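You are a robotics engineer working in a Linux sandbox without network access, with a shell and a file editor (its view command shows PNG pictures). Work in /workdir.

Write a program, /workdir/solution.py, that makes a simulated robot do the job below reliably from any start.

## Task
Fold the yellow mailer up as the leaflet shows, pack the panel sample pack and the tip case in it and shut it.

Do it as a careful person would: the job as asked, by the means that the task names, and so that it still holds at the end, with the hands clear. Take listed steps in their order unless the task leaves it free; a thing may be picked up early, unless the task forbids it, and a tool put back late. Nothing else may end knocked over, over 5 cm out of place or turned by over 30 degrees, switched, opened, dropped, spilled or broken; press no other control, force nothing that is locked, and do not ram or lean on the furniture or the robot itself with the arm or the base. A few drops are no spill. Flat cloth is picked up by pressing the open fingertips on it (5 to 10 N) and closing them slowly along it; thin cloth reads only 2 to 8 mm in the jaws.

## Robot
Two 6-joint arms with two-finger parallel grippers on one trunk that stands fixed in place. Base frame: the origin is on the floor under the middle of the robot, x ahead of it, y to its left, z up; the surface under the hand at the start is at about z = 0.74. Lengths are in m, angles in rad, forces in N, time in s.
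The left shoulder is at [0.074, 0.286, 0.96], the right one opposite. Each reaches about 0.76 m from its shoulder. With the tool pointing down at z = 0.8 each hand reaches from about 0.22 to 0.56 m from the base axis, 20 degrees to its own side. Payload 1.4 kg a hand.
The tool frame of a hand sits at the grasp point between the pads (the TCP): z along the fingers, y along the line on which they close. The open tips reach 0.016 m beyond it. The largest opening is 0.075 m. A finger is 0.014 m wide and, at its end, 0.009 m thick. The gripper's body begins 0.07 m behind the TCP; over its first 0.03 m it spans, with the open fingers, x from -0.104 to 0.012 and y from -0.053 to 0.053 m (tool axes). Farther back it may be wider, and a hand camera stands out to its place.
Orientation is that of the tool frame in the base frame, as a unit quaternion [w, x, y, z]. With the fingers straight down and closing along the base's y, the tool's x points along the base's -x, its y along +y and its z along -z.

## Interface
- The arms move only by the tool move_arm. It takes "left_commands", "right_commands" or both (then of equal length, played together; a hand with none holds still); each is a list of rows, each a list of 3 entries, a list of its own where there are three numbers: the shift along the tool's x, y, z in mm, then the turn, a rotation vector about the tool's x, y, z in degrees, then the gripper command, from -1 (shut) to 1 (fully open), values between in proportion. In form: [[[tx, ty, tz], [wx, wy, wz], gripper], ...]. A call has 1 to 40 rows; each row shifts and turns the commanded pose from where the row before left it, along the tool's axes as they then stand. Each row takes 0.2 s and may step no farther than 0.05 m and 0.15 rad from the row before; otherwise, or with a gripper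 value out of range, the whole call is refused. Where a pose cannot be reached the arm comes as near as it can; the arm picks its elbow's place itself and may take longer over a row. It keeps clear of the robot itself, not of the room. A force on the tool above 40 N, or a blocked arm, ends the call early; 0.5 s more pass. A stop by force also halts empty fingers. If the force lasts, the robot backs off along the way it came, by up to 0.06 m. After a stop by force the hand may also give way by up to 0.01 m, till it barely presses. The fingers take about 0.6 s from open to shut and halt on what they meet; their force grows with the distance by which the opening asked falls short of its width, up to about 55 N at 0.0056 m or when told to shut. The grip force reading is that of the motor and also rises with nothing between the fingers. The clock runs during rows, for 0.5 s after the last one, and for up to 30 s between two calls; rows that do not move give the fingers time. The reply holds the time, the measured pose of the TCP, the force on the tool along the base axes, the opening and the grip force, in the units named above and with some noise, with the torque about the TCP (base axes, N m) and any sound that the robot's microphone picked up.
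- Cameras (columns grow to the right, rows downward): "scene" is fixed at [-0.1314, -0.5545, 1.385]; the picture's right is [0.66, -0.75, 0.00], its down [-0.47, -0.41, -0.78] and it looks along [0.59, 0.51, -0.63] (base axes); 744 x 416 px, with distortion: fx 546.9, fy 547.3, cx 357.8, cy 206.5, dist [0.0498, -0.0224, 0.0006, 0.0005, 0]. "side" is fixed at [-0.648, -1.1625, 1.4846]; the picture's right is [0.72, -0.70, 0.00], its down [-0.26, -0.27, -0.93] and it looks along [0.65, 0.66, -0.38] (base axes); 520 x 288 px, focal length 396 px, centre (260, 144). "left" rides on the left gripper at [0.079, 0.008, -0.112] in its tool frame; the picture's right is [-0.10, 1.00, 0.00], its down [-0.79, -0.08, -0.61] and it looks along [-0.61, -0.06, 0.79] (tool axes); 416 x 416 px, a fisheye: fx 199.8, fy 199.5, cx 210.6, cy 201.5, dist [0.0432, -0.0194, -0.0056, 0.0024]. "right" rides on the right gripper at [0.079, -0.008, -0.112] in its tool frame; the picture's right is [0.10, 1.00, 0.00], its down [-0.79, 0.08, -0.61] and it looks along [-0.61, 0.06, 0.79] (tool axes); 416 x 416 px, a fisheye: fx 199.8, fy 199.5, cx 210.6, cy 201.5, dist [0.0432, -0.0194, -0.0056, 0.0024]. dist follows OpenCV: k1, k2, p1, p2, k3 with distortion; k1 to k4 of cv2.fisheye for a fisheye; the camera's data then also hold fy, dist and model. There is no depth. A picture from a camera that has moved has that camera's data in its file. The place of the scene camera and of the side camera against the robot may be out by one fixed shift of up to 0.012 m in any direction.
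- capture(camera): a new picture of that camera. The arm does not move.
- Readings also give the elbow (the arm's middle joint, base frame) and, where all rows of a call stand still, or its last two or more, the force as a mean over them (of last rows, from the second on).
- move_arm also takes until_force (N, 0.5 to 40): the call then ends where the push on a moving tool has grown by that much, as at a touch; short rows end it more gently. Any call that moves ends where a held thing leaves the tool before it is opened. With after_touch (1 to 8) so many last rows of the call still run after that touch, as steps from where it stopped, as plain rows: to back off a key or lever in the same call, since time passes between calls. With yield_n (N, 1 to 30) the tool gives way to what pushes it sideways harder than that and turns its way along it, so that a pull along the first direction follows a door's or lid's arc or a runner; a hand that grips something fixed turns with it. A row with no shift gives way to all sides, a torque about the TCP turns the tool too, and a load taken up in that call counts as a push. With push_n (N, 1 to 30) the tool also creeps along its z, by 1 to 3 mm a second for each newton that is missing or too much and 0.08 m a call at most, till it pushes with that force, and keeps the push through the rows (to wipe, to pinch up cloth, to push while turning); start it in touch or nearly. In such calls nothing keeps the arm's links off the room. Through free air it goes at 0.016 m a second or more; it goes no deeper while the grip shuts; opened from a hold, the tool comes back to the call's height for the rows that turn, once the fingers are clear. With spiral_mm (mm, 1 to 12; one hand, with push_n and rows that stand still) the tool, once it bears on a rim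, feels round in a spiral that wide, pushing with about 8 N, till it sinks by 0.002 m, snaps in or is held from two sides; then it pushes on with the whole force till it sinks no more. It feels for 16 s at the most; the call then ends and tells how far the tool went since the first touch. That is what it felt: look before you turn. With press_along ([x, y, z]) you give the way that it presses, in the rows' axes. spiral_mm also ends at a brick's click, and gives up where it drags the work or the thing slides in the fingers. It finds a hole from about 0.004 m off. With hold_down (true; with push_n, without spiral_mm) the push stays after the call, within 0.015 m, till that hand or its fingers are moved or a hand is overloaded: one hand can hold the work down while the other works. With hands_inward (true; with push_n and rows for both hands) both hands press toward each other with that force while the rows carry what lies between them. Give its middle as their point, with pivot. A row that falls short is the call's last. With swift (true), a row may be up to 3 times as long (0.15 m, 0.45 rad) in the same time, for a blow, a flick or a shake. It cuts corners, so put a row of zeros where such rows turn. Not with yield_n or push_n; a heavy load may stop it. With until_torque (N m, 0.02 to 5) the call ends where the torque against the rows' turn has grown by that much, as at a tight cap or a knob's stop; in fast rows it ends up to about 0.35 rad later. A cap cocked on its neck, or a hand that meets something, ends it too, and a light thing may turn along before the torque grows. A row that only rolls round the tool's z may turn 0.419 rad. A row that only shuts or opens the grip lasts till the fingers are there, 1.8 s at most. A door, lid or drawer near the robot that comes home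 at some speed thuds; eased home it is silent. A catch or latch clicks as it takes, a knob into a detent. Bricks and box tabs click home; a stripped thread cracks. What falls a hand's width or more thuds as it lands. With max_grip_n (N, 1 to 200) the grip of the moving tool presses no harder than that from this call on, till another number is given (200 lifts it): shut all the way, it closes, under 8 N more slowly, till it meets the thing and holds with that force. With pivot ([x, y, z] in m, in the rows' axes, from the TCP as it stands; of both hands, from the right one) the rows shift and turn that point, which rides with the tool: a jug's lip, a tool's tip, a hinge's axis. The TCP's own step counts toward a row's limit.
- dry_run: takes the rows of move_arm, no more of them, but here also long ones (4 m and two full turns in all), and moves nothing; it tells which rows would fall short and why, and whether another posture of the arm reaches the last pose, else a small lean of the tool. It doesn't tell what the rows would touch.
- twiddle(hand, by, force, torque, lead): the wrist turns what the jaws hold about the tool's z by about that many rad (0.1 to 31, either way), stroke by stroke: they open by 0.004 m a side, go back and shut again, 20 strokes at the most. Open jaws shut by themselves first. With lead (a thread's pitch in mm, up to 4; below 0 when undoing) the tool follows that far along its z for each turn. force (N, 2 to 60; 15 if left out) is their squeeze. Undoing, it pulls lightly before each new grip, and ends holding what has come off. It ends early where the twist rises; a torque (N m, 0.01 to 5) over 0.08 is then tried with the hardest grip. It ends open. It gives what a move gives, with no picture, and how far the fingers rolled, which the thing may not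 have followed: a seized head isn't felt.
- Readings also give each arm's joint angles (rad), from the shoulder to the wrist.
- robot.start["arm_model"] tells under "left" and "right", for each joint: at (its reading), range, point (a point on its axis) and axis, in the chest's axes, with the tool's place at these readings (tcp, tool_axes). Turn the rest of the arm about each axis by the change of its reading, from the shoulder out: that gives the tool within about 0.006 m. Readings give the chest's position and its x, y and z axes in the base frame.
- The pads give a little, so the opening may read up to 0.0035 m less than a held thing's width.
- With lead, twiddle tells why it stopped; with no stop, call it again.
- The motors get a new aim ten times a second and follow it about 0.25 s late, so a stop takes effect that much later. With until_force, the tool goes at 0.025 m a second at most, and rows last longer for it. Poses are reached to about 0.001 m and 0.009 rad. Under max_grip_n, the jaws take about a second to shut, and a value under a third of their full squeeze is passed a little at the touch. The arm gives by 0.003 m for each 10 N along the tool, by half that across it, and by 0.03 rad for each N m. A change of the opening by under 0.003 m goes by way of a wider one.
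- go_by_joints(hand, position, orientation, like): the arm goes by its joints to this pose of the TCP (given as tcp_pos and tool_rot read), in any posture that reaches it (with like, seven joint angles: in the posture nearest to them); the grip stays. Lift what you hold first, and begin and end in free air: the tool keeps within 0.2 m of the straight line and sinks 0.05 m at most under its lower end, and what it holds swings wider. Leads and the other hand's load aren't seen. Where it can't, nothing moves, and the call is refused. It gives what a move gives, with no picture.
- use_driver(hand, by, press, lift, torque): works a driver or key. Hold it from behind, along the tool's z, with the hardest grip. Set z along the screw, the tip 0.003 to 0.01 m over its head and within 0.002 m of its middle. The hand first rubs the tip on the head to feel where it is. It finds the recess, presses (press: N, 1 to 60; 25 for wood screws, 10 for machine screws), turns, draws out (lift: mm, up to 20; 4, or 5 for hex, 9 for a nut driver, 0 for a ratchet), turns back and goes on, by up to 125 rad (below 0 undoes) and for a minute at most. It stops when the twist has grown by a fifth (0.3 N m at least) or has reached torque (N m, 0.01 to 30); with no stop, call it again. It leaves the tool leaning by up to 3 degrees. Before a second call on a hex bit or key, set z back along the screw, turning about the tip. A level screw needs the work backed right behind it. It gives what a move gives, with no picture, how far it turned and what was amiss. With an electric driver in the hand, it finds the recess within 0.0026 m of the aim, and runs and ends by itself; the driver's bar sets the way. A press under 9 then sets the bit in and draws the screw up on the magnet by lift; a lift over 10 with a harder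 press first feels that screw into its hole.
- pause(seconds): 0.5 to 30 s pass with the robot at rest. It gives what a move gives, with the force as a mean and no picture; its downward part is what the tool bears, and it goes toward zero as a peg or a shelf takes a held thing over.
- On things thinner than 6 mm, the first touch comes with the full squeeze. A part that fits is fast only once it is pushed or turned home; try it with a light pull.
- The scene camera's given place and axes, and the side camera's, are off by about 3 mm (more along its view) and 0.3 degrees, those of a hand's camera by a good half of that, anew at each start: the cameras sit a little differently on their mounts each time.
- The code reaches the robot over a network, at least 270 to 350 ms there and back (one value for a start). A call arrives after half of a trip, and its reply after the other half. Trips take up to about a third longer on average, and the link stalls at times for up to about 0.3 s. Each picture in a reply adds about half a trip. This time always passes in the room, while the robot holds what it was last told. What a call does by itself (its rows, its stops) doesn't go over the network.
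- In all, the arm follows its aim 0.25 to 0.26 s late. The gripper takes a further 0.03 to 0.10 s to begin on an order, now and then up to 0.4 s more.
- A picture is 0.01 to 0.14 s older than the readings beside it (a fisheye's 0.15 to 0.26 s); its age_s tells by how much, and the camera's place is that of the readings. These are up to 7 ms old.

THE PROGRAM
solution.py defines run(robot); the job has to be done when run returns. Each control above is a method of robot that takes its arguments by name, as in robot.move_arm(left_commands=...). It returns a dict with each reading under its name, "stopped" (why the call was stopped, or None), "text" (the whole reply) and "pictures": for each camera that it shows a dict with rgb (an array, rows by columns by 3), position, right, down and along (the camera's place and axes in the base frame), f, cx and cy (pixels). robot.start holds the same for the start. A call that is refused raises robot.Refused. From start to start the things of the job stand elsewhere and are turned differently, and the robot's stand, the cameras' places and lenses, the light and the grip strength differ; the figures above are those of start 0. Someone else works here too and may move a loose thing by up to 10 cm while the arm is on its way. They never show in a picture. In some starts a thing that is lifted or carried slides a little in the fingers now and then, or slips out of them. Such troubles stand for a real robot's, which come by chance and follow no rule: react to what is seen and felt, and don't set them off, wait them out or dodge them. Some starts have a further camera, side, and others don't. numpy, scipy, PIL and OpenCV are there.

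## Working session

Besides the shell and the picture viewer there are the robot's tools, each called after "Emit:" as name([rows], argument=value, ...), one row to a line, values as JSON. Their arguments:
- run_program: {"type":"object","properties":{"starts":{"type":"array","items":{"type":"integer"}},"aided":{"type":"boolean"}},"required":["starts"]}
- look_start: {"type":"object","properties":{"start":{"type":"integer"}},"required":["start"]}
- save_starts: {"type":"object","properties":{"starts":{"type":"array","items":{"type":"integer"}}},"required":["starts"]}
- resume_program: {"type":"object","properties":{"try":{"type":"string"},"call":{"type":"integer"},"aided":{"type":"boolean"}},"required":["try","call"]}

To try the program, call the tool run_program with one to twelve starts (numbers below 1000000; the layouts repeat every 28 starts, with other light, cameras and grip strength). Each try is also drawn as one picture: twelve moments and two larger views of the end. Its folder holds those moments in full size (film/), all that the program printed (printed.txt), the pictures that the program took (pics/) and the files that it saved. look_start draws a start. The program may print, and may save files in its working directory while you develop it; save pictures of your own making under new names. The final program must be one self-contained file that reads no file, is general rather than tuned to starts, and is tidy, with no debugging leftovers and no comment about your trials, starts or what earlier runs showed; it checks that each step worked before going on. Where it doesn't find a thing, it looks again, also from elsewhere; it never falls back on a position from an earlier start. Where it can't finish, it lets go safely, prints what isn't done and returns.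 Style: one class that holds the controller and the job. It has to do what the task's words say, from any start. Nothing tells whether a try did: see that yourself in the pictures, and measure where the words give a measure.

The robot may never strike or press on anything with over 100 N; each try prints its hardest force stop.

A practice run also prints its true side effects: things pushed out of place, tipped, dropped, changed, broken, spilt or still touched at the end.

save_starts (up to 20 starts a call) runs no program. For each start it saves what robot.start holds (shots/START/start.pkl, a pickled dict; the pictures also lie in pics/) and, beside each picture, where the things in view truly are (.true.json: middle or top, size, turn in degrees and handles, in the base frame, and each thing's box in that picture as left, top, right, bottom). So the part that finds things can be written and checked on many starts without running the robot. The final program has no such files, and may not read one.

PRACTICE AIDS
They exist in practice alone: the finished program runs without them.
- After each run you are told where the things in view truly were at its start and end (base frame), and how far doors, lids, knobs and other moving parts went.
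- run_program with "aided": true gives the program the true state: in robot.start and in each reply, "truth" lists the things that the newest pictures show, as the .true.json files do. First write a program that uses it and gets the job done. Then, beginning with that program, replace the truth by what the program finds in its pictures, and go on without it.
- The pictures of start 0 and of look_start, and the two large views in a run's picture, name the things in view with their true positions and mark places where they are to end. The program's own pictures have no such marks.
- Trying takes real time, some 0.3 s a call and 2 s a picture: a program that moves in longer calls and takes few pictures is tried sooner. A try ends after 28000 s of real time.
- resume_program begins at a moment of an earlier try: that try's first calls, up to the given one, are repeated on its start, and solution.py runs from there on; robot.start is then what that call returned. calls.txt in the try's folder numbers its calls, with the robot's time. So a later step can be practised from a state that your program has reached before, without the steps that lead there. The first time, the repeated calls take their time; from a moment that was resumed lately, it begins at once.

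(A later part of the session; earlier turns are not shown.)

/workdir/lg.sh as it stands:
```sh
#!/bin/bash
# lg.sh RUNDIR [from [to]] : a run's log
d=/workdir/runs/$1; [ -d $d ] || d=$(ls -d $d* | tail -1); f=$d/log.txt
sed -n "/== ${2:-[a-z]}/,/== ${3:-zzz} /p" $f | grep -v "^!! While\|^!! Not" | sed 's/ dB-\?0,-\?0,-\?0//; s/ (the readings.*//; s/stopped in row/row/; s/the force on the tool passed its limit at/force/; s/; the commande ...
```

Emit:
run_program(starts=[24,19,1,5,9,12,13,27], aided=true)

```text
start 24: the program ran to its end; ended at 1264 s after 662 calls; force stops 2, the hardest at 53 N; side effects: none; picture: runs/083_start24/film.png
truly, at the start (base frame, m): yellow mailer middle [0.398, -0.156, 0.741], turned -148.0 degrees; panel sample pack middle [0.55, 0.115, 0.749], turned 170.0 degrees; yellow mailer inside top [0.4, -0.159, 0.743], turned -148.0 degrees; tip case middle [0.737, -0.101, 0.748], turned 7.0 degrees; yellow mailer right back ear middle [0.35, -0.283, 0.741], turned to 0.0 degrees (shut 90.0, open 0.0); yellow mailer right outer wall middle [0.299, -0.219, 0.741], turned to -0.0 degrees (shut 90.0, open 0.0); yellow mailer right wall top middle [0.271, -0.236, 0.741], turned to 0.0 degrees (shut 90.0, open 0.0); yellow mailer right inner wall middle [0.243, -0.253, 0.741], turned to 0.0 degrees (shut 90.0, open 0.0); yellow mailer right lid wing middle [0.404, -0.349, 0.741], turned to 0.0 degrees (shut 90.0, open 0.0); yellow mailer back wall middle [0.443, -0.226, 0.741], turned to -0.0 degrees (shut 90.0, open 0.0); yellow mailer left front ear middle [0.446, -0.028, 0.741], turned to -0.0 degrees (shut 90.0, open 0.0); yellow mailer lid middle [0.487, -0.295, 0.741], turned to -0.0 degrees (shut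 90.0, open 0.0); yellow mailer right front ear middle [0.263, -0.144, 0.741], turned to -0.0 degrees (shut 90.0, open 0.0); yellow mailer front wall middle [0.354, -0.085, 0.741], turned to 0.0 degrees (shut 90.0, open 0.0); brake nut middle [0.223, -0.407, 0.747], turned -135.0 degrees; driver card middle [0.297, -0.46, 0.76], turned -130.0 degrees
truly, at the end (base frame, m): yellow mailer middle [0.524, -0.193, 0.741], turned -84.0 degrees; panel sample pack middle [0.522, -0.19, 0.752], turned -85.0 degrees; yellow mailer inside top [0.528, -0.192, 0.743], turned -84.0 degrees; tip case middle [0.562, -0.199, 0.751], turned -85.0 degrees; brake nut middle [0.223, -0.407, 0.747], turned -135.0 degrees; driver card middle [0.297, -0.46, 0.76], turned -130.0 degrees; yellow mailer tuck flap middle [0.487, -0.196, 0.876], turned to 55.9 degrees (shut 90.0, open 0.0); wire spool middle [0.23, -0.513, 0.757], turned -135.0 degrees; yellow mailer right lid wing middle [0.538, -0.267, 0.826], turned to 93.4 degrees (shut 90.0, open 0.0); yellow mailer right front ear middle [0.499, -0.281, 0.772], turned to 89.4 degrees (shut 90.0, open 0.0); yellow mailer right wall top middle [0.532, -0.278, 0.801], turned to 90.3 degrees (shut 90.0, open 0.0); yellow mailer front wall middle [0.467, -0.198, 0.771], turned to 84.4 degrees (shut 90.0, open 0.0); yellow mailer lid middle [0.547, -0.191, 0.84], turned to 45.1 degrees (shut 90.0, open 0.0); yellow mailer right outer wall middle [0.532, -0.281, 0.771], turned to 89.5 degrees (shut 90.0, open 0.0); yellow mailer right inner wall middle [0.531, -0.274, 0.771], turned to 89.0 degrees (shut 90.0, open 0.0); yellow mailer left lid wing middle [0.524, -0.118, 0.826], turned to 97.7 degrees (shut 90.0, open 0.0)
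truly, parts that move: yellow mailer right back ear turns from 90 (shut) to 0 (open) degrees: 0 at the start, 0 to 0 on the way, 0 at the end; yellow mailer right outer wall turns from 90 (shut) to 0 (open) degrees: -0 at the start, -0 to -0 on the way, 0 at the end; yellow mailer right wall top turns from 90 (shut) to 0 (open) degrees: 0 at the start, 0 to 0 on the way, 0 at the end; yellow mailer right inner wall turns from 90 (shut) to 0 (open) degrees: 0 at the start, 0 to 0 on the way, 0 at the end; yellow mailer right lid wing turns from 90 (shut) to 0 (open) degrees: 0 at the start, 0 to 0 on the way, 0 at the end; yellow mailer back wall turns from 90 (shut) to 0 (open) degrees: -0 at the start, -0 to -0 on the way, -0 at the end; yellow mailer left front ear turns from 90 (shut) to 0 (open) degrees: -0 at the start, -0 to -0 on the way, 0 at the end; yellow mailer lid turns from 90 (shut) to 0 (open) degrees: -0 at the start, -0 to -0 on the way, -0 at the end
While shutting the lid: stopped in row 2 (left hand): the force on the tool passed its lim
While shutting the lid: stopped in row 3 (left hand): the force on the tool passed its lim
Not done: shutting the lid
 fm:1 ct:1 rfw:3 fbw:1 ffw:1 flbe:1 flfe:1 frbe:1 frfe:1 rrw:1 rlw:1 ptc:1 psp:1 frw:1 ftf:1 flw:1 sl:3

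start 19: the program ran to its end; ended at 73 s after 31 calls; force stops 0; side effects: none; picture: runs/083_start19/film.png
truly, at the start (base frame, m): yellow mailer middle [0.417, -0.006, 0.741], turned -122.0 degrees; panel sample pack middle [0.506, 0.271, 0.749], turned -19.0 degrees; yellow mailer inside top [0.421, -0.008, 0.743], turned -122.0 degrees; tip case middle [0.562, 0.352, 0.748], turned 23.0 degrees; yellow mailer right front ear middle [0.29, -0.054, 0.741], turned to -0.0 degrees (shut 90.0, open 0.0); yellow mailer right outer wall middle [0.354, -0.106, 0.741], turned to -0.0 degrees (shut 90.0, open 0.0); yellow mailer right wall top middle [0.337, -0.134, 0.741], turned to 0.0 degrees (shut 90.0, open 0.0); yellow mailer front wall middle [0.347, 0.038, 0.741], turned to 0.0 degrees (shut 90.0, open 0.0); yellow mailer right inner wall middle [0.319, -0.161, 0.741], turned to 0.0 degrees (shut 90.0, open 0.0); yellow mailer left front ear middle [0.406, 0.13, 0.741], turned to -0.0 degrees (shut 90.0, open 0.0); yellow mailer right back ear middle [0.429, -0.142, 0.741], turned to 0.0 degrees (shut 90.0, open 0.0); yellow mailer back wall middle [0.488, -0.051, 0.741], turned to -0.0 degrees (shut 90.0, open 0.0); yellow mailer left wall top middle [0.498, 0.121, 0.741], turned to 0.0 degrees (shut 90.0, open 0.0); yellow mailer left inner wall middle [0.515, 0.149, 0.741], turned to 0.0 degrees (shut 90.0, open 0.0); yellow mailer left outer wall middle [0.48, 0.094, 0.741], turned to -0.0 degrees (shut 90.0, open 0.0); brake nut middle [0.395, -0.28, 0.747], turned -90.0 degrees
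truly, at the end (base frame, m): yellow mailer middle [0.417, -0.006, 0.741], turned -122.0 degrees; panel sample pack middle [0.506, 0.271, 0.749], turned -19.0 degrees; yellow mailer inside top [0.421, -0.008, 0.743], turned -122.0 degrees; tip case middle [0.562, 0.352, 0.748], turned 23.0 degrees; feed gear middle [0.28, -0.38, 0.744], turned -90.0 degrees; brake disc middle [0.295, -0.315, 0.744], turned -90.0 degrees; feed gear middle [0.28, -0.44, 0.744], turned -90.0 degrees; pressure washer middle [0.375, -0.36, 0.744], turned -90.0 degrees; feed roller middle [0.28, -0.5, 0.745], turned -90.0 degrees; brake nut middle [0.395, -0.28, 0.747], turned -90.0 degrees; yellow mailer right inner wall middle [0.319, -0.161, 0.741], turned to 0.0 degrees (shut 90.0, open 0.0); feed roller middle [0.28, -0.56, 0.745], turned -90.0 degrees; wire spool middle [0.475, -0.35, 0.757], turned -90.0 degrees; yellow mailer right wall top middle [0.337, -0.134, 0.741], turned to 0.0 degrees (shut 90.0, open 0.0); yellow mailer left front ear middle [0.406, 0.13, 0.741], turned to -0.0 degrees (shut 90.0, open 0.0); driver card middle [0.485, -0.265, 0.76], turned -85.0 degrees
truly, parts that move: yellow mailer right front ear turns from 90 (shut) to 0 (open) degrees: -0 at the start, -0 to -0 on the way, -0 at the end; yellow mailer right outer wall turns from 90 (shut) to 0 (open) degrees: -0 at the start, -0 to -0 on the way, -0 at the end; yellow mailer right wall top turns from 90 (shut) to 0 (open) degrees: 0 at the start, 0 to 0 on the way, 0 at the end; yellow mailer front wall turns from 90 (shut) to 0 (open) degrees: 0 at the start, 0 to 0 on the way, 0 at the end; yellow mailer right inner wall turns from 90 (shut) to 0 (open) degrees: 0 at the start, 0 to 0 on the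 way, 0 at the end; yellow mailer left front ear turns from 90 (shut) to 0 (open) degrees: -0 at the start, -0 to -0 on the way, -0 at the end; yellow mailer right back ear turns from 90 (shut) to 0 (open) degrees: 0 at the start, 0 to 0 on the way, 0 at the end; yellow mailer back wall turns from 90 (shut) to 0 (open) degrees: -0 at the start, -0 to -0 on the way, -0 at the end
While finding the mailer: stopped in row 12 (left hand): the arm was blocked (forearm on s
While finding the mailer: stopped in row 12 (left hand): the arm was blocked (forearm on s
While finding the mailer: stopped in row 2 (left hand): the arm was blocked (forearm on so
Not done: finding the mailer, clearing the table, raising the front wall, folding the back
 fm:3

start 1: the program ran to its end; ended at 384 s after 189 calls; force stops 1, the hardest at 51 N; side effects: none; picture: runs/083_start1/film.png
truly, at the start (base frame, m): yellow mailer middle [0.287, -0.122, 0.741], turned -132.0 degrees; panel sample pack middle [0.623, -0.005, 0.749], turned -141.0 degrees; yellow mailer inside top [0.29, -0.125, 0.743], turned -132.0 degrees; tip case middle [0.505, -0.025, 0.748], turned 100.0 degrees; yellow mailer back wall middle [0.349, -0.179, 0.741], turned to -0.0 degrees (shut 90.0, open 0.0); yellow mailer lid middle [0.41, -0.234, 0.741], turned to -0.0 degrees (shut 90.0, open 0.0); yellow mailer right back ear middle [0.275, -0.258, 0.741], turned to 0.0 degrees (shut 90.0, open 0.0); yellow mailer right lid wing middle [0.344, -0.307, 0.741], turned to 0.0 degrees (shut 90.0, open 0.0); yellow mailer right outer wall middle [0.208, -0.21, 0.741], turned to -0.0 degrees (shut 90.0, open 0.0); yellow mailer left front ear middle [0.299, 0.013, 0.741], turned to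 -0.0 degrees (shut 90.0, open 0.0); yellow mailer left back ear middle [0.421, -0.097, 0.741], turned to 0.0 degrees (shut 90.0, open 0.0); yellow mailer left lid wing middle [0.476, -0.161, 0.741], turned to 0.0 degrees (shut 90.0, open 0.0); yellow mailer tuck flap middle [0.468, -0.286, 0.741], turned to -0.0 degrees (shut 90.0, open 0.0); yellow mailer right wall top middle [0.186, -0.234, 0.741], turned to 0.0 degrees (shut 90.0, open 0.0); yellow mailer left inner wall middle [0.41, 0.013, 0.741], turned to 0.0 degrees (shut 90.0, open 0.0); yellow mailer left wall top middle [0.388, -0.011, 0.741], turned to 0.0 degrees (shut 90.0, open 0.0)
truly, at the end (base frame, m): yellow mailer middle [0.269, -0.105, 0.742], turned -131.0 degrees; panel sample pack middle [0.264, -0.464, 0.749], turned 61.0 degrees; yellow mailer inside top [0.272, -0.108, 0.743], turned -131.0 degrees; tip case middle [0.378, -0.455, 0.748], turned 121.0 degrees; driver card middle [0.191, -0.424, 0.76], turned -130.0 degrees; yellow mailer right lid wing middle [0.33, -0.289, 0.742], turned to 0.3 degrees (shut 90.0, open 0.0); yellow mailer right back ear middle [0.26, -0.241, 0.742], turned to 0.0 degrees (shut 90.0, open 0.0); yellow mailer right inner wall middle [0.149, -0.244, 0.742], turned to -0.0 degrees (shut 90.0, open 0.0); yellow mailer right wall top middle [0.17, -0.22, 0.742], turned to -0.0 degrees (shut 90.0, open 0.0); wire spool middle [0.124, -0.477, 0.757], turned -135.0 degrees; yellow mailer right outer wall middle [0.192, -0.195, 0.742], turned to 0.2 degrees (shut 90.0, open 0.0); yellow mailer lid middle [0.394, -0.214, 0.742], turned to 0.0 degrees (shut 90.0, open 0.0); yellow mailer back wall middle [0.332, -0.16, 0.742], turned to -0.0 degrees (shut 90.0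, open 0.0); yellow mailer tuck flap middle [0.453, -0.265, 0.742], turned to -0.1 degrees (shut 90.0, open 0.0); yellow mailer front wall middle [0.209, -0.054, 0.757], turned to 31.1 degrees (shut 90.0, open 0.0); yellow mailer left front ear middle [0.281, 0.028, 0.756], turned to 0.1 degrees (shut 90.0, open 0.0)
truly, parts that move: yellow mailer back wall turns from 90 (shut) to 0 (open) degrees: -0 at the start, -0 to -0 on the way, -0 at the end; yellow mailer lid turns from 90 (shut) to 0 (open) degrees: -0 at the start, -0 to -0 on the way, -0 at the end; yellow mailer right back ear turns from 90 (shut) to 0 (open) degrees: 0 at the start, 0 to 0 on the way, 0 at the end; yellow mailer right lid wing turns from 90 (shut) to 0 (open) degrees: 0 at the start, 0 to 0 on the way, 0 at the end; yellow mailer right outer wall turns from 90 (shut) to 0 (open) degrees: -0 at the start, -0 to -0 on the way, -0 at the end; yellow mailer left front ear turns from 90 (shut) to 0 (open) degrees: -0 at the start, -0 to -0 on the way, -0 at the end; yellow mailer left back ear turns from 90 (shut) to 0 (open) degrees: 0 at the start, 0 to 0 on the way, 0 at the end; yellow mailer left lid wing turns from 90 (shut) to 0 (open) degrees: 0 at the start, 0 to 0 on the way, 0 at the end
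While clearing the table: stopped in row 15 (right hand): the force on the tool passed its
While folding the back wall: the right hand missed the front.
While folding the back wall: the right arm fell short.
While folding the back wall: the right hand missed the front.
Not done: folding the back wall, folding the front wall, folding the left back ear, foldin
 fm:1 ct:2 rfw:3 fbw:3

start 5: the program ran to its end; ended at 196 s after 78 calls; force stops 0; side effects: none; picture: runs/083_start5/film.png
truly, at the start (base frame, m): yellow mailer middle [0.462, -0.11, 0.741], turned -165.0 degrees; panel sample pack middle [0.52, 0.07, 0.749], turned 154.0 degrees; yellow mailer inside top [0.463, -0.114, 0.743], turned -165.0 degrees; tip case middle [0.578, 0.113, 0.748], turned 145.0 degrees; yellow mailer right outer wall middle [0.348, -0.141, 0.741], turned to -0.0 degrees (shut 90.0, open 0.0); yellow mailer right wall top middle [0.317, -0.15, 0.741], turned to 0.0 degrees (shut 90.0, open 0.0); yellow mailer right back ear middle [0.379, -0.218, 0.741], turned to 0.0 degrees (shut 90.0, open 0.0); yellow mailer right inner wall middle [0.286, -0.159, 0.741], turned to 0.0 degrees (shut 90.0, open 0.0); yellow mailer right front ear middle [0.335, -0.06, 0.741], turned to -0.0 degrees (shut 90.0, open 0.0); yellow mailer back wall middle [0.484, -0.191, 0.741], turned to -0.0 degrees (shut 90.0, open 0.0); yellow mailer right lid wing middle [0.411, -0.296, 0.741], turned to 0.0 degrees (shut 90.0, open 0.0); yellow mailer front wall middle [0.44, -0.03, 0.741], turned to 0.0 degrees (shut 90.0, open 0.0); yellow mailer lid middle [0.506, -0.269, 0.741], turned to -0.0 degrees (shut 90.0, open 0.0); yellow mailer left back ear middle [0.589, -0.16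, 0.741], turned to 0.0 degrees (shut 90.0, open 0.0); yellow mailer left outer wall middle [0.576, -0.078, 0.741], turned to -0.0 degrees (shut 90.0, open 0.0); yellow mailer left front ear middle [0.545, -0.002, 0.741], turned to -0.0 degrees (shut 90.0, open 0.0)
truly, at the end (base frame, m): yellow mailer middle [0.462, -0.11, 0.741], turned -165.0 degrees; panel sample pack middle [0.4, -0.477, 0.749], turned 84.0 degrees; yellow mailer inside top [0.463, -0.114, 0.743], turned -165.0 degrees; tip case middle [0.63, 0.083, 0.748], turned 151.0 degrees; driver card middle [0.226, -0.46, 0.76], turned -130.0 degrees; wire spool middle [0.159, -0.513, 0.757], turned -135.0 degrees; yellow mailer right lid wing middle [0.411, -0.296, 0.741], turned to 0.0 degrees (shut 90.0, open 0.0); yellow mailer right back ear middle [0.379, -0.218, 0.741], turned to 0.0 degrees (shut 90.0, open 0.0); yellow mailer right inner wall middle [0.286, -0.159, 0.741], turned to 0.0 degrees (shut 90.0, open 0.0); yellow mailer right wall top middle [0.317, -0.15, 0.741], turned to 0.0 degrees (shut 90.0, open 0.0); yellow mailer right outer wall middle [0.348, -0.141, 0.741], turned to -0.0 degrees (shut 90.0, open 0.0); yellow mailer lid middle [0.506, -0.269, 0.741], turned to -0.0 degrees (shut 90.0, open 0.0); yellow mailer tuck flap middle [0.527, -0.345, 0.741], turned to -0.0 degrees (shut 90.0, open 0.0); yellow mailer back wall middle [0.484, -0.191, 0.741], turned to -0.0 degrees (shut 90.0, open 0.0); yellow mailer right front ear middle [0.335, -0.06, 0.741], turned to -0.0 degrees (shut 90.0, open 0.0)
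truly, parts that move: yellow mailer right outer wall turns from 90 (shut) to 0 (open) degrees: -0 at the start, -0 to -0 on the way, -0 at the end; yellow mailer right wall top turns from 90 (shut) to 0 (open) degrees: 0 at the start, 0 to 0 on the way, 0 at the end; yellow mailer right back ear turns from 90 (shut) to 0 (open) degrees: 0 at the start, 0 to 0 on the way, 0 at the end; yellow mailer right inner wall turns from 90 (shut) to 0 (open) degrees: 0 at the start, 0 to 0 on the way, 0 at the end; yellow mailer right front ear turns from 90 (shut) to 0 (open) degrees: -0 at the start, -0 to -0 on the way, -0 at the end; yellow mailer back wall turns from 90 (shut) to 0 (open) degrees: -0 at the start, -0 to -0 on the way, -0 at the end; yellow mailer right lid wing turns from 90 (shut) to 0 (open) degrees: 0 at the start, 0 to 0 on the way, 0 at the end; yellow mailer front wall turns from 90 (shut) to 0 (open) degrees: 0 at the start, 0 to 0 on the way, 0 at the end
While clearing the table: no place to push at is in reach.
While clearing the table: no place to push at is in reach.
While clearing the table: no place to push at is in reach.
Not done: clearing the table, raising the front wall, folding the back wall, folding the f
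 fm:1 ct:3

start 9: the program ran to its end; ended at 403 s after 197 calls; force stops 0; side effects: none; picture: runs/083_start9/film.png
truly, at the start (base frame, m): yellow mailer middle [0.316, -0.138, 0.741], turned -108.0 degrees; panel sample pack middle [0.489, 0.114, 0.749], turned -43.0 degrees; yellow mailer inside top [0.319, -0.139, 0.743], turned -108.0 degrees; tip case middle [0.663, -0.067, 0.748], turned 39.0 degrees; yellow mailer left front ear middle [0.271, -0.009, 0.741], turned to -0.0 degrees (shut 90.0, open 0.0); yellow mailer left inner wall middle [0.372, 0.037, 0.741], turned to 0.0 degrees (shut 90.0, open 0.0); yellow mailer left wall top middle [0.362, 0.006, 0.741], turned to 0.0 degrees (shut 90.0, open 0.0); yellow mailer left outer wall middle [0.352, -0.025, 0.741], turned to -0.0 degrees (shut 90.0, open 0.0); yellow mailer right outer wall middle [0.28, -0.25, 0.741], turned to -0.0 degrees (shut 90.0, open 0.0); yellow mailer front wall middle [0.236, -0.112, 0.741], turned to 0.0 degrees (shut 90.0, open 0.0); yellow mailer right front ear middle [0.204, -0.216, 0.741], turned to -0.0 degrees (shut 90.0, open 0.0); yellow mailer back wall middle [0.395, -0.163, 0.741], turned to -0.0 degrees (shut 90.0, open 0.0); yellow mailer right wall top middle [0.27, -0.281, 0.741], turned to 0.0 degrees (shut 90.0, open 0.0); yellow mailer right back ear middle [0.361, -0.266, 0.741], turned to 0.0 degrees (shut 90.0, open 0.0); yellow mailer right inner wall middle [0.26, -0.312, 0.741], turned to 0.0 degrees (shut 90.0, open 0.0); yellow mailer left back ear middle [0.427, -0.059, 0.741], turned to 0.0 degrees (shut 90.0, open 0.0)
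truly, at the end (base frame, m): yellow mailer middle [0.29, -0.133, 0.742], turned -110.0 degrees; panel sample pack middle [0.506, 0.092, 0.749], turned -59.0 degrees; yellow mailer inside top [0.293, -0.134, 0.743], turned -110.0 degrees; tip case middle [0.394, -0.467, 0.748], turned -42.0 degrees; driver card middle [0.191, -0.424, 0.76], turned -130.0 degrees; yellow mailer right inner wall middle [0.228, -0.305, 0.742], turned to -0.0 degrees (shut 90.0, open 0.0); yellow mailer right wall top middle [0.239, -0.275, 0.742], turned to -0.0 degrees (shut 90.0, open 0.0); yellow mailer right outer wall middle [0.25, -0.244, 0.742], turned to 0.0 degrees (shut 90.0, open 0.0); brake nut middle [0.117, -0.371, 0.747], turned -135.0 degrees; yellow mailer right back ear middle [0.33, -0.263, 0.742], turned to 0.1 degrees (shut 90.0, open 0.0); yellow mailer right front ear middle [0.178, -0.208, 0.754], turned to -0.0 degrees (shut 90.0, open 0.0); wire spool middle [0.124, -0.477, 0.757], turned -135.0 degrees; yellow mailer right lid wing middle [0.412, -0.282, 0.742], turned to 0.1 degrees (shut 90.0, open 0.0); yellow mailer back wall middle [0.368, -0.161, 0.742], turned to -0.3 degrees (shut 90.0, open 0.0); yellow mailer front wall middle [0.214, -0.105, 0.754], turned to 25.7 degrees (shut 90.0, open 0.0); yellow mailer lid middle [0.445, -0.189, 0.742], turned to 0.1 degrees (shut 90.0, open 0.0)
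truly, parts that move: yellow mailer left front ear turns from 90 (shut) to 0 (open) degrees: -0 at the start, -0 to -0 on the way, 0 at the end; yellow mailer left inner wall turns from 90 (shut) to 0 (open) degrees: 0 at the start, 0 to 0 on the way, 0 at the end; yellow mailer left wall top turns from 90 (shut) to 0 (open) degrees: 0 at the start, 0 to 0 on the way, 0 at the end; yellow mailer left outer wall turns from 90 (shut) to 0 (open) degrees: -0 at the start, -0 to -0 on the way, 0 at the end; yellow mailer right outer wall turns from 90 (shut) to 0 (open) degrees: -0 at the start, -0 to -0 on the way, -0 at the end; yellow mailer front wall turns from 90 (shut) to 0 (open) degrees: 0 at the start, 0 to 12.8 on the way, 2.7 at the end; yellow mailer right front ear turns from 90 (shut) to 0 (open) degrees: -0 at the start, -0 to -0 on the way, -0 at the end; yellow mailer back wall turns from 90 (shut) to 0 (open) degrees: -0 at the start, -0 to -0 on the way, -0 at the end
While folding the back wall: the right hand missed the front.
While folding the back wall: the right hand missed the front.
While folding the back wall: the right arm fell short.
Not done: folding the back wall, folding the front wall, folding the left back ear, foldin
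 fm:1 ct:1 rfw:4 fbw:3

start 12: the program ran to its end; ended at 1344 s after 684 calls; force stops 0; side effects: none; picture: runs/083_start12/film.png
truly, at the start (base frame, m): yellow mailer middle [0.345, -0.197, 0.741], turned 159.0 degrees; panel sample pack middle [0.386, 0.01, 0.749], turned -131.0 degrees; yellow mailer inside top [0.344, -0.2, 0.743], turned 159.0 degrees; tip case middle [0.537, 0.001, 0.748], turned 105.0 degrees; yellow mailer right front ear middle [0.274, -0.081, 0.741], turned to -0.0 degrees (shut 90.0, open 0.0); yellow mailer back wall middle [0.315, -0.275, 0.741], turned to 0.0 degrees (shut 90.0, open 0.0); yellow mailer right back ear middle [0.214, -0.234, 0.741], turned to 0.0 degrees (shut 90.0, open 0.0); yellow mailer lid middle [0.285, -0.351, 0.741], turned to -0.0 degrees (shut 90.0, open 0.0); yellow mailer right lid wing middle [0.193, -0.315, 0.741], turned to 0.0 degrees (shut 90.0, open 0.0); yellow mailer right outer wall middle [0.235, -0.154, 0.741], turned to 0.0 degrees (shut 90.0, open 0.0); yellow mailer left back ear middle [0.417, -0.313, 0.741], turned to 0.0 degrees (shut 90.0, open 0.0); yellow mailer front wall middle [0.376, -0.119, 0.741], turned to 0.0 degrees (shut 90.0, open 0.0); yellow mailer right wall top middle [0.205, -0.142, 0.741], turned to 0.0 degrees (shut 90.0, open 0.0); yellow mailer right inner wall middle [0.175, -0.13, 0.741], turned to 0.0 degrees (shut 90.0, open 0.0); yellow mailer left lid wing middle [0.377, -0.387, 0.741], turned to 0.0 degrees (shut 90.0, open 0.0); yellow mailer left outer wall middle [0.455, -0.239, 0.741], turned to -0.0 degrees (shut 90.0, open 0.0)
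truly, at the end (base frame, m): yellow mailer middle [0.402, -0.155, 0.741], turned -85.0 degrees; yellow mailer inside top [0.406, -0.155, 0.743], turned -85.0 degrees; tip case middle [0.439, -0.148, 0.751], turned -85.0 degrees; yellow mailer right wall top middle [0.409, -0.24, 0.801], turned to 89.1 degrees (shut 90.0, open 0.0); driver card middle [0.156, -0.46, 0.76], turned -130.0 degrees; yellow mailer right outer wall middle [0.409, -0.244, 0.771], turned to 89.5 degrees (shut 90.0, open 0.0); yellow mailer right inner wall middle [0.409, -0.237, 0.772], turned to 90.2 degrees (shut 90.0, open 0.0); yellow mailer right lid wing middle [0.415, -0.229, 0.778], turned to 97.4 degrees (shut 90.0, open 0.0); brake nut middle [0.081, -0.407, 0.747], turned -135.0 degrees; yellow mailer front wall middle [0.345, -0.16, 0.771], turned to 84.1 degrees (shut 90.0, open 0.0); yellow mailer tuck flap middle [0.354, -0.16, 0.773], turned to 82.2 degrees (shut 90.0, open 0.0); yellow mailer lid middle [0.409, -0.155, 0.8], turned to 96.1 degrees (shut 90.0, open 0.0); wire spool middle [0.088, -0.513, 0.757], turned -135.0 degrees; pressure washer middle [0.011, -0.449, 0.744], turned -135.0 degrees; brake disc middle [-0.014, -0.361, 0.744], turned -135.0 degrees; yellow mailer left wall top middle [0.394, -0.07, 0.801], turned to 89.1 degrees (shut 90.0, open 0.0)
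truly, parts that move: yellow mailer right front ear turns from 90 (shut) to 0 (open) degrees: -0 at the start, -0 to -0 on the way, -0 at the end; yellow mailer back wall turns from 90 (shut) to 0 (open) degrees: 0 at the start, 0 to 0 on the way, 0 at the end; yellow mailer right back ear turns from 90 (shut) to 0 (open) degrees: 0 at the start, 0 to 0 on the way, 0 at the end; yellow mailer lid turns from 90 (shut) to 0 (open) degrees: -0 at the start, -0 to -0 on the way, -0 at the end; yellow mailer right lid wing turns from 90 (shut) to 0 (open) degrees: 0 at the start, 0 to 0 on the way, 0 at the end; yellow mailer right outer wall turns from 90 (shut) to 0 (open) degrees: 0 at the start, 0 to 0 on the way, 0 at the end; yellow mailer left back ear turns from 90 (shut) to 0 (open) degrees: 0 at the start, 0 to 0 on the way, 0 at the end; yellow mailer front wall turns from 90 (shut) to 0 (open) degrees: 0 at the start, 0 to 63 on the way, 63 at the end
While folding the back wall: the right hand missed the front.
While packing the tip case: the tip case has moved.
The mailer is folded, packed and shut.
 fm:1 ct:1 rfw:2 fbw:2 ffw:1 flbe:1 flfe:1 frbe:1 frfe:1 rrw:1 rlw:1 ptc:2 psp:1 frw:1 ftf:1 flw:1 sl:1

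start 13: the program ran to its end; ended at 266 s after 103 calls; force stops 0; side effects: none; picture: runs/083_start13/film.png
truly, at the start (base frame, m): yellow mailer middle [0.309, -0.202, 0.741], turned -170.0 degrees; panel sample pack middle [0.581, -0.087, 0.749], turned -70.0 degrees; yellow mailer inside top [0.31, -0.206, 0.743], turned -170.0 degrees; tip case middle [0.615, 0.028, 0.748], turned 167.0 degrees; yellow mailer back wall middle [0.324, -0.284, 0.741], turned to -0.0 degrees (shut 90.0, open 0.0); yellow mailer left back ear middle [0.431, -0.264, 0.741], turned to 0.0 degrees (shut 90.0, open 0.0); yellow mailer lid middle [0.339, -0.365, 0.741], turned to -0.0 degrees (shut 90.0, open 0.0); yellow mailer left lid wing middle [0.436, -0.348, 0.741], turned to 0.0 degrees (shut 90.0, open 0.0); yellow mailer left outer wall middle [0.425, -0.181, 0.741], turned to -0.0 degrees (shut 90.0, open 0.0); yellow mailer front wall middle [0.294, -0.12, 0.741], turned to 0.0 degrees (shut 90.0, open 0.0); yellow mailer left wall top middle [0.458, -0.175, 0.741], turned to 0.0 degrees (shut 90.0, open 0.0); yellow mailer tuck flap middle [0.353, -0.442, 0.741], turned to -0.0 degrees (shut 90.0, open 0.0); yellow mailer right back ear middle [0.217, -0.302, 0.741], turned to 0.0 degrees (shut 90.0, open 0.0); yellow mailer right lid wing middle [0.242, -0.383, 0.741], turned to 0.0 degrees (shut 90.0, open 0.0); yellow mailer left inner wall middle [0.489, -0.169, 0.741], turned to 0.0 degrees (shut 90.0, open 0.0); yellow mailer left front ear middle [0.402, -0.102, 0.741], turned to -0.0 degrees (shut 90.0, open 0.0)
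truly, at the end (base frame, m): yellow mailer middle [0.309, -0.202, 0.741], turned -170.0 degrees; panel sample pack middle [0.516, 0.081, 0.749], turned -59.0 degrees; yellow mailer inside top [0.31, -0.206, 0.743], turned -170.0 degrees; tip case middle [0.554, 0.036, 0.753], turned -142.0 degrees; yellow mailer right lid wing middle [0.242, -0.383, 0.741], turned to 0.0 degrees (shut 90.0, open 0.0); yellow mailer right back ear middle [0.217, -0.302, 0.741], turned to 0.0 degrees (shut 90.0, open 0.0); driver card middle [0.226, -0.46, 0.76], turned -130.0 degrees; brake nut middle [0.152, -0.407, 0.747], turned -135.0 degrees; yellow mailer lid middle [0.339, -0.365, 0.741], turned to -0.0 degrees (shut 90.0, open 0.0); yellow mailer back wall middle [0.324, -0.284, 0.741], turned to -0.0 degrees (shut 90.0, open 0.0); yellow mailer right outer wall middle [0.193, -0.223, 0.741], turned to -0.0 degrees (shut 90.0, open 0.0); yellow mailer right wall top middle [0.161, -0.229, 0.741], turned to 0.0 degrees (shut 90.0, open 0.0); yellow mailer tuck flap middle [0.353, -0.442, 0.741], turned to -0.0 degrees (shut 90.0, open 0.0); wire spool middle [0.159, -0.513, 0.757], turned -135.0 degrees; yellow mailer right inner wall middle [0.129, -0.235, 0.741], turned to 0.0 degrees (shut 90.0, open 0.0); pressure washer middle [0.081, -0.449, 0.744], turned -135.0 degrees
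truly, parts that move: yellow mailer back wall turns from 90 (shut) to 0 (open) degrees: -0 at the start, -0 to -0 on the way, -0 at the end; yellow mailer left back ear turns from 90 (shut) to 0 (open) degrees: 0 at the start, 0 to 0 on the way, 0 at the end; yellow mailer lid turns from 90 (shut) to 0 (open) degrees: -0 at the start, -0 to -0 on the way, -0 at the end; yellow mailer left lid wing turns from 90 (shut) to 0 (open) degrees: 0 at the start, 0 to 0 on the way, 0 at the end; yellow mailer left outer wall turns from 90 (shut) to 0 (open) degrees: -0 at the start, -0 to -0 on the way, -0 at the end; yellow mailer front wall turns from 90 (shut) to 0 (open) degrees: 0 at the start, 0 to 0 on the way, 0 at the end; yellow mailer left wall top turns from 90 (shut) to 0 (open) degrees: 0 at the start, 0 to 0 on the way, 0 at the end; yellow mailer tuck flap turns from 90 (shut) to 0 (open) degrees: -0 at the start, -0 to -0 on the way, -0 at the end
While clearing the table: the tip case is not where it was.
While clearing the table: the tip case is not where it was.
While clearing the table: the tip case is not where it was.
Not done: clearing the table, raising the front wall, folding the back wall, folding the f
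 fm:1 ct:3

start 27: the program ran to its end; ended at 342 s after 146 calls; force stops 0; side effects: none; picture: runs/083_start27/film.png
truly, at the start (base frame, m): yellow mailer middle [0.236, -0.142, 0.741], turned -167.0 degrees; panel sample pack middle [0.52, -0.019, 0.749], turned -46.0 degrees; yellow mailer inside top [0.237, -0.145, 0.743], turned -167.0 degrees; tip case middle [0.6, -0.097, 0.748], turned 159.0 degrees; yellow mailer left lid wing middle [0.369, -0.281, 0.741], turned to 0.0 degrees (shut 90.0, open 0.0); yellow mailer left front ear middle [0.324, -0.037, 0.741], turned to -0.0 degrees (shut 90.0, open 0.0); yellow mailer left back ear middle [0.36, -0.197, 0.741], turned to 0.0 degrees (shut 90.0, open 0.0); yellow mailer lid middle [0.273, -0.303, 0.741], turned to -0.0 degrees (shut 90.0, open 0.0); yellow mailer back wall middle [0.255, -0.223, 0.741], turned to -0.0 degrees (shut 90.0, open 0.0); yellow mailer front wall middle [0.218, -0.06, 0.741], turned to 0.0 degrees (shut 90.0, open 0.0); yellow mailer tuck flap middle [0.29, -0.379, 0.741], turned to -0.0 degrees (shut 90.0, open 0.0); yellow mailer left outer wall middle [0.351, -0.115, 0.741], turned to -0.0 degrees (shut 90.0, open 0.0); yellow mailer left wall top middle [0.383, -0.108, 0.741], turned to 0.0 degrees (shut 90.0, open 0.0); yellow mailer right lid wing middle [0.177, -0.325, 0.741], turned to 0.0 degrees (shut 90.0, open 0.0); yellow mailer left inner wall middle [0.415, -0.101, 0.741], turned to 0.0 degrees (shut 90.0, open 0.0); yellow mailer right back ear middle [0.148, -0.246, 0.741], turned to 0.0 degrees (shut 90.0, open 0.0)
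truly, at the end (base frame, m): yellow mailer middle [0.236, -0.142, 0.741], turned -167.0 degrees; panel sample pack middle [0.52, -0.019, 0.749], turned -46.0 degrees; yellow mailer inside top [0.237, -0.145, 0.743], turned -167.0 degrees; tip case middle [0.6, -0.097, 0.748], turned 159.0 degrees; driver card middle [0.191, -0.424, 0.76], turned -130.0 degrees; yellow mailer lid middle [0.273, -0.303, 0.741], turned to -0.0 degrees (shut 90.0, open 0.0); yellow mailer tuck flap middle [0.29, -0.379, 0.741], turned to -0.0 degrees (shut 90.0, open 0.0); yellow mailer right lid wing middle [0.177, -0.325, 0.741], turned to 0.0 degrees (shut 90.0, open 0.0); yellow mailer back wall middle [0.255, -0.223, 0.741], turned to -0.0 degrees (shut 90.0, open 0.0); yellow mailer left lid wing middle [0.369, -0.281, 0.741], turned to 0.0 degrees (shut 90.0, open 0.0); yellow mailer right back ear middle [0.148, -0.246, 0.741], turned to 0.0 degrees (shut 90.0, open 0.0); wire spool middle [0.124, -0.477, 0.757], turned -135.0 degrees; yellow mailer left back ear middle [0.36, -0.197, 0.741], turned to 0.0 degrees (shut 90.0, open 0.0); yellow mailer left outer wall middle [0.351, -0.115, 0.741], turned to -0.0 degrees (shut 90.0, open 0.0); leaflet middle [0.587, -0.388, 0.873], turned -130.0 degrees; yellow mailer left wall top middle [0.383, -0.108, 0.741], turned to 0.0 degrees (shut 90.0, open 0.0)
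truly, parts that move: yellow mailer left lid wing turns from 90 (shut) to 0 (open) degrees: 0 at the start, 0 to 0 on the way, 0 at the end; yellow mailer left front ear turns from 90 (shut) to 0 (open) degrees: -0 at the start, -0 to -0 on the way, -0 at the end; yellow mailer left back ear turns from 90 (shut) to 0 (open) degrees: 0 at the start, 0 to 0 on the way, 0 at the end; yellow mailer lid turns from 90 (shut) to 0 (open) degrees: -0 at the start, -0 to -0 on the way, -0 at the end; yellow mailer back wall turns from 90 (shut) to 0 (open) degrees: -0 at the start, -0 to -0 on the way, -0 at the end; yellow mailer front wall turns from 90 (shut) to 0 (open) degrees: 0 at the start, 0 to 0 on the way, 0 at the end; yellow mailer tuck flap turns from 90 (shut) to 0 (open) degrees: -0 at the start, -0 to -0 on the way, -0 at the end; yellow mailer left outer wall turns from 90 (shut) to 0 (open) degrees: -0 at the start, -0 to -0 on the way, -0 at the end
While finding the mailer: the left arm fell short.
While finding the mailer: the left arm fell short.
While finding the mailer: the left arm fell short.
Not done: finding the mailer, clearing the table, raising the front wall, folding the back
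 fm:3
```

```bash
cd /workdir; for s in 19 27; do echo "#### $s"; W=170 ./lg.sh 083_start$s fm | head -12; done; for s in 1 9; do echo "#### $s"; W=150 ./lg.sh 083_start$s fm; done
```

```text
#### 19
== fm call 0 t 0
  STOP#8 row 12 (left hand): the arm was blocked (forearm on something outside)
== fm2 call 8 t 18
  STOP#15 row 12 (left hand): the arm was blocked (forearm on something outside)
== fm3 call 15 t 31
  STOP#29 row 2 (left hand): the arm was blocked (forearm on something outside)
== end call 31 t 72
#### 27
== fm call 0 t 0
  SHORT#38 left  True row 4 (row 4: the arm would meet the robot's body; short by 0.009 m and 0.087 rad)
  SHORT#40 left  True row 2 (row 2: the arm would meet the robot's body; short by 0.002 m and 0.052 rad)
  SHORT#42 left  True row 1 (row 1: the arm would meet the robot's body; short by 0.007 m and 0.122 rad)
  SHORT#44 left  True row 1 (row 1: the arm would meet the robot's body; short by 0.005 m and 0.122 rad)
  SHORT#46 left  True row 7 (row 7: joint 4 at its end; short by 0.018 m and 0.0 rad)
  SHORT#47 left  True row 1 (row 1: joint 4 at its end; short by 0.008 m and 0.0 rad)
== fm2 call 50 t 114
  SHORT#86 left  True row 4 (row 4: the arm would meet the robot's body; short by 0.01 m and 0.087 rad)
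  SHORT#88 left  True row 3 (row 3: the arm would meet the robot's body; short by 0.004 m and 0.122 rad)
  SHORT#90 left  True row 1 (row 1: the arm would meet the robot's body; short by 0.006 m and 0.122 rad)
  SHORT#92 left  True row 1 (row 1: the arm would meet the robot's body; short by 0.005 m and 0.105 rad)
#### 1
== fm call 0 t 0
gauge [11.2  6.6 -0.9  1.4] box [ 275.8 -128.6  740.9 -133.4] {'sample pack': array([613.1, -17. ]), 'tip case': array([494.3, -38. ])}
 end #47 
== ct call 47 t 109
stage tip case -96 -> 26 [ 365. -465.] #47 
picked w24.9 g26 #56 -221,94,7 ln15,8 F1,1,7 
down w24.9 g26 #63 184,296,10 ln11,13 F1,1,1 
stage sample pack -84 -> 23 [ 245. -480.] #66 
  STOP#67 row 15 (right hand): force 51 N
  SHORT#68 right True row 7 (row 7: joint 4 at its end; short by 0.013 m and 0.0 rad)
== ct2 call 71 t 178
stage sample pack -84 -> 23 [ 245. -480.] #71 
picked w42.9 g28 #79 -321,198,9 ln37,-9 F8,-2,5 
down w42.9 g27 #86 280,232,9 ln-37,-9 F0,0,1 
 end #89 
== rfw call 89 t 221
down w60.2 g0 #99 -63,-116,0 ln-1,-2 F1,2,24 
shut w54.9 g6 #101 -64,-116,0 ln-1,-2 F-1,1,24 
roll w53.8 g10 #103 -62,-112,12 ln-1,11 F-3,1,26 F=13
roll w35.8 g0 #105 -65,-104,25 ln0,25 F0,8,19 F=4
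 end #109 
== rfw2 call 109 t 256
down w63.0 g0 #117 -62,-117,1 ln0,-2 F2,1,17 
shut w52.6 g5 #119 -63,-117,1 ln-1,-2 F1,-2,19 
roll w52.4 g11 #121 -61,-111,13 ln-1,11 F0,-1,27 F=18
roll w52.3 g10 #123 -62,-108,28 ln0,26 F-2,3,23 F=32
roll w51.4 g8 #125 -64,-100,42 ln0,40 F-2,8,18 F=47
 end #129 F=20
== rfw3 call 129 t 286
down w60.0 g0 #137 -62,-114,0 ln0,-2 F2,1,17 
shut w53.4 g6 #139 -62,-114,0 ln0,-2 F-3,-1,20 
roll w53.2 g9 #141 -60,-109,12 ln-1,11 F-3,1,25 F=33
roll w51.7 g7 #143 -62,-106,27 ln0,26 F1,3,23 F=50
roll w48.6 g8 #145 -63,-98,40 ln0,40 F0,7,18 F=65
 end #149 F=31
== fbw call 149 t 313
room book -27 [ 258. -112.  741. -132.] #149 
  SHORT#150 right True row 3 (row 3: the arm would meet the robot's body; short by 0.011 m and 0.07 rad)
  SHORT#153 right True row 1 (row 1: the arm would meet the robot's body; short by 0.01 m and 0.035 rad)
  SHORT#154 right True row 1 (row 1: the arm would meet the robot's body; short by 0.01 m and 0.035 rad)
  SHORT#155 right True row 1 (row 1: the arm would meet the robot's body; short by 0.01 m and 0.035 rad)
  SHORT#156 right True row 1 (row 1: the arm would meet the robot's body; short by 0.009 m and 0.035 rad)
  SHORT#157 right True row 1 (row 1: the arm would meet the robot's body; short by 0.009 m and 0.035 rad)
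  SHORT#158 right True row 1 (row 1: the arm would meet the robot's body; short by 0.01 m and 0.035 rad)
astride w50.6 g0 #159 -11,-92,80 ln-4,24 F-5,1,-1 
  SHORT#161 right True row 17 (row 17: the arm would meet the robot's body; short by 0.004 m and 0.017 rad)
front w0.0 g45 #163 35,-66,37 ln-2,8 F-2,0,0 
  SHORT#164 right True row 3 (row 3: the arm would meet the robot's body; short by 0.003 m and 0.0 rad)
== fbw2 call 168 t 346
room book -27 [ 258. -112.  741. -132.] #168 
  SHORT#169 right True row 12 (row 12: the arm would meet the robot's body; short by 0.017 m and 0.052 rad)
== fbw3 call 173 t 356
room book -27 [ 258. -112.  741. -132.] #173 
  SHORT#174 right True row 12 (row 12: the arm would meet the robot's body; short by 0.013 m and 0.035 rad)
  SHORT#177 right True row 1 (row 1: the arm would meet the robot's body; short by 0.011 m and 0.017 rad)
  SHORT#178 right True row 1 (row 1: the arm would meet the robot's body; short by 0.01 m and 0.017 rad)
  SHORT#179 right True row 1 (row 1: the arm would meet the robot's body; short by 0.009 m and 0.017 rad)
  SHORT#180 right True row 1 (row 1: the arm would meet the robot's body; short by 0.01 m and 0.017 rad)
  SHORT#181 right True row 1 (row 1: the arm would meet the robot's body; short by 0.008 m and 0.0 rad)
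  SHORT#182 right True row 1 (row 1: the arm would meet the robot's body; short by 0.008 m and 0.017 rad)
astride w50.5 g0 #183 36,-50,108 ln3,1 F3,0,0 
  SHORT#185 right True row 13 (row 13: the arm would meet the robot's body; short by 0.003 m and 0.0 rad)
front w0.2 g42 #187 45,-52,65 ln1,0 F2,0,0 
  STOP#188 row 3 (right hand): the arm was blocked (arm near the robot's body)
== end call 189 t 384
#### 9
== fm call 0 t 0
gauge [11.8 -0.1 -3.8  0. ] box [ 304.2 -137.9  743.8 -108. ] {'sample pack': array([477.9, 110.9]), 'tip case': array([648.3, -70.2])}
 end #47 
== ct call 47 t 113
stage sample pack -22 -> 15 [500.  90.] #47 
picked w43.6 g28 #55 -292,90,7 ln6,-3 F-1,-6,0 
down w43.6 g28 #63 -277,114,8 ln5,-4 F1,2,0 
stage tip case -80 -> 25 [ 380. -465.] #66 
picked w25.1 g29 #73 -174,310,6 ln29,-29 F-4,4,2 
down w25.1 g28 #80 289,176,9 ln-23,-34 F-1,-4,6 
 end #83 
== rfw call 83 t 205
down w58.6 g0 #90 -60,-114,-2 ln-1,-2 F-1,-1,26 
shut w54.4 g6 #92 -60,-114,-2 ln-1,-2 F-3,-1,24 
roll w53.0 g10 #94 -60,-111,11 ln0,11 F-2,-2,23 F=13
roll w35.3 g0 #96 -62,-103,22 ln1,25 F1,3,14 F=3
 end #100 
== rfw2 call 100 t 234
down w59.8 g0 #110 -62,-113,-2 ln-1,-2 F0,0,26 
shut w57.1 g4 #112 -61,-113,-2 ln-1,-2 F-1,1,24 
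roll w55.2 g10 #114 -62,-111,11 ln0,11 F0,-3,21 F=15
roll w54.3 g11 #116 -63,-108,26 ln1,26 F-1,2,20 F=30
roll w50.6 g8 #118 -64,-101,41 ln2,40 F0,5,17 F=45
 end #122 F=19
== rfw3 call 122 t 268
down w59.5 g0 #130 -62,-114,-1 ln-1,-2 F1,-3,16 F=16
shut w54.1 g6 #132 -62,-113,-2 ln-1,-3 F-2,-2,18 
roll w52.6 g11 #134 -63,-110,11 ln0,11 F0,-1,21 F=27
roll w52.4 g8 #136 -63,-107,25 ln1,26 F0,2,19 F=42
roll w50.6 g8 #138 -64,-99,39 ln2,40 F0,6,18 F=57
 end #142 F=26
== rfw4 call 142 t 299
down w57.3 g0 #152 -60,-109,-2 ln-1,-2 F1,0,18 
shut w50.0 g5 #154 -60,-109,-2 ln-1,-3 F-1,-2,17 F=28
roll w36.3 g7 #156 -61,-98,7 ln-1,9 F-2,2,19 F=66
 end #160 F=35
== fbw call 160 t 327
room book -24 [ 298. -134.  744. -106.] #160 
  SHORT#164 right True row 1 (row 1: the arm would meet the robot's body; short by 0.009 m and 0.0 rad)
  SHORT#165 right True row 1 (row 1: the arm would meet the robot's body; short by 0.009 m and 0.0 rad)
  SHORT#166 right True row 1 (row 1: the arm would meet the robot's body; short by 0.01 m and 0.0 rad)
  SHORT#167 right True row 1 (row 1: the arm would meet the robot's body; short by 0.01 m and 0.0 rad)
  SHORT#168 right True row 1 (row 1: the arm would meet the robot's body; short by 0.009 m and 0.0 rad)
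  SHORT#169 right True row 1 (row 1: the arm would meet the robot's body; short by 0.008 m and 0.0 rad)
astride w50.5 g0 #170 51,-81,90 ln0,0 F2,-2,0 
front w0.0 g44 #174 50,-55,19 ln0,0 F2,-2,2 
  STOP#175 row 6 (right hand): the arm was blocked (hand on something outside)
  SHORT#175 right True row 6 (row 6: the arm would meet the robot's body; short by 0.004 m and 0.0 rad)
== fbw2 call 176 t 360
room book -24 [ 298. -134.  744. -106.] #176 dB3,-14,-2 F=26
  SHORT#177 right True row 13 (row 13: the arm would meet the robot's body; short by 0.008 m and 0.035 rad)
  SHORT#180 right True row 1 (row 1: the arm would meet the robot's body; short by 0.01 m and 0.0 rad)
  SHORT#181 right True row 1 (row 1: the arm would meet the robot's body; short by 0.009 m and 0.0 rad)
  SHORT#182 right True row 1 (row 1: the arm would meet the robot's body; short by 0.009 m and 0.0 rad)
  SHORT#183 right True row 1 (row 1: the arm would meet the robot's body; short by 0.009 m and 0.0 rad)
  SHORT#184 right True row 1 (row 1: the arm would meet the robot's body; short by 0.01 m and 0.0 rad)
  SHORT#185 right True row 1 (row 1: the arm would meet the robot's body; short by 0.01 m and 0.0 rad)
astride w50.9 g0 #186 52,-62,89 ln0,0 F0,0,0 
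front w0.0 g46 #190 51,-54,19 ln0,0 F1,-1,2 
  STOP#191 row 5 (right hand): the arm was blocked (hand on something outside)
  SHORT#191 right True row 4 (row 4: the arm would meet the robot's body; short by 0.004 m and 0.0 rad)
== fbw3 call 192 t 392
room book -25 [ 284. -133.  744. -108.] #192 dB2,-6,-2 
  SHORT#193 right True row 13 (row 13: the arm would meet the robot's body; short by 0.022 m and 0.105 rad)
== end call 197 t 403
```

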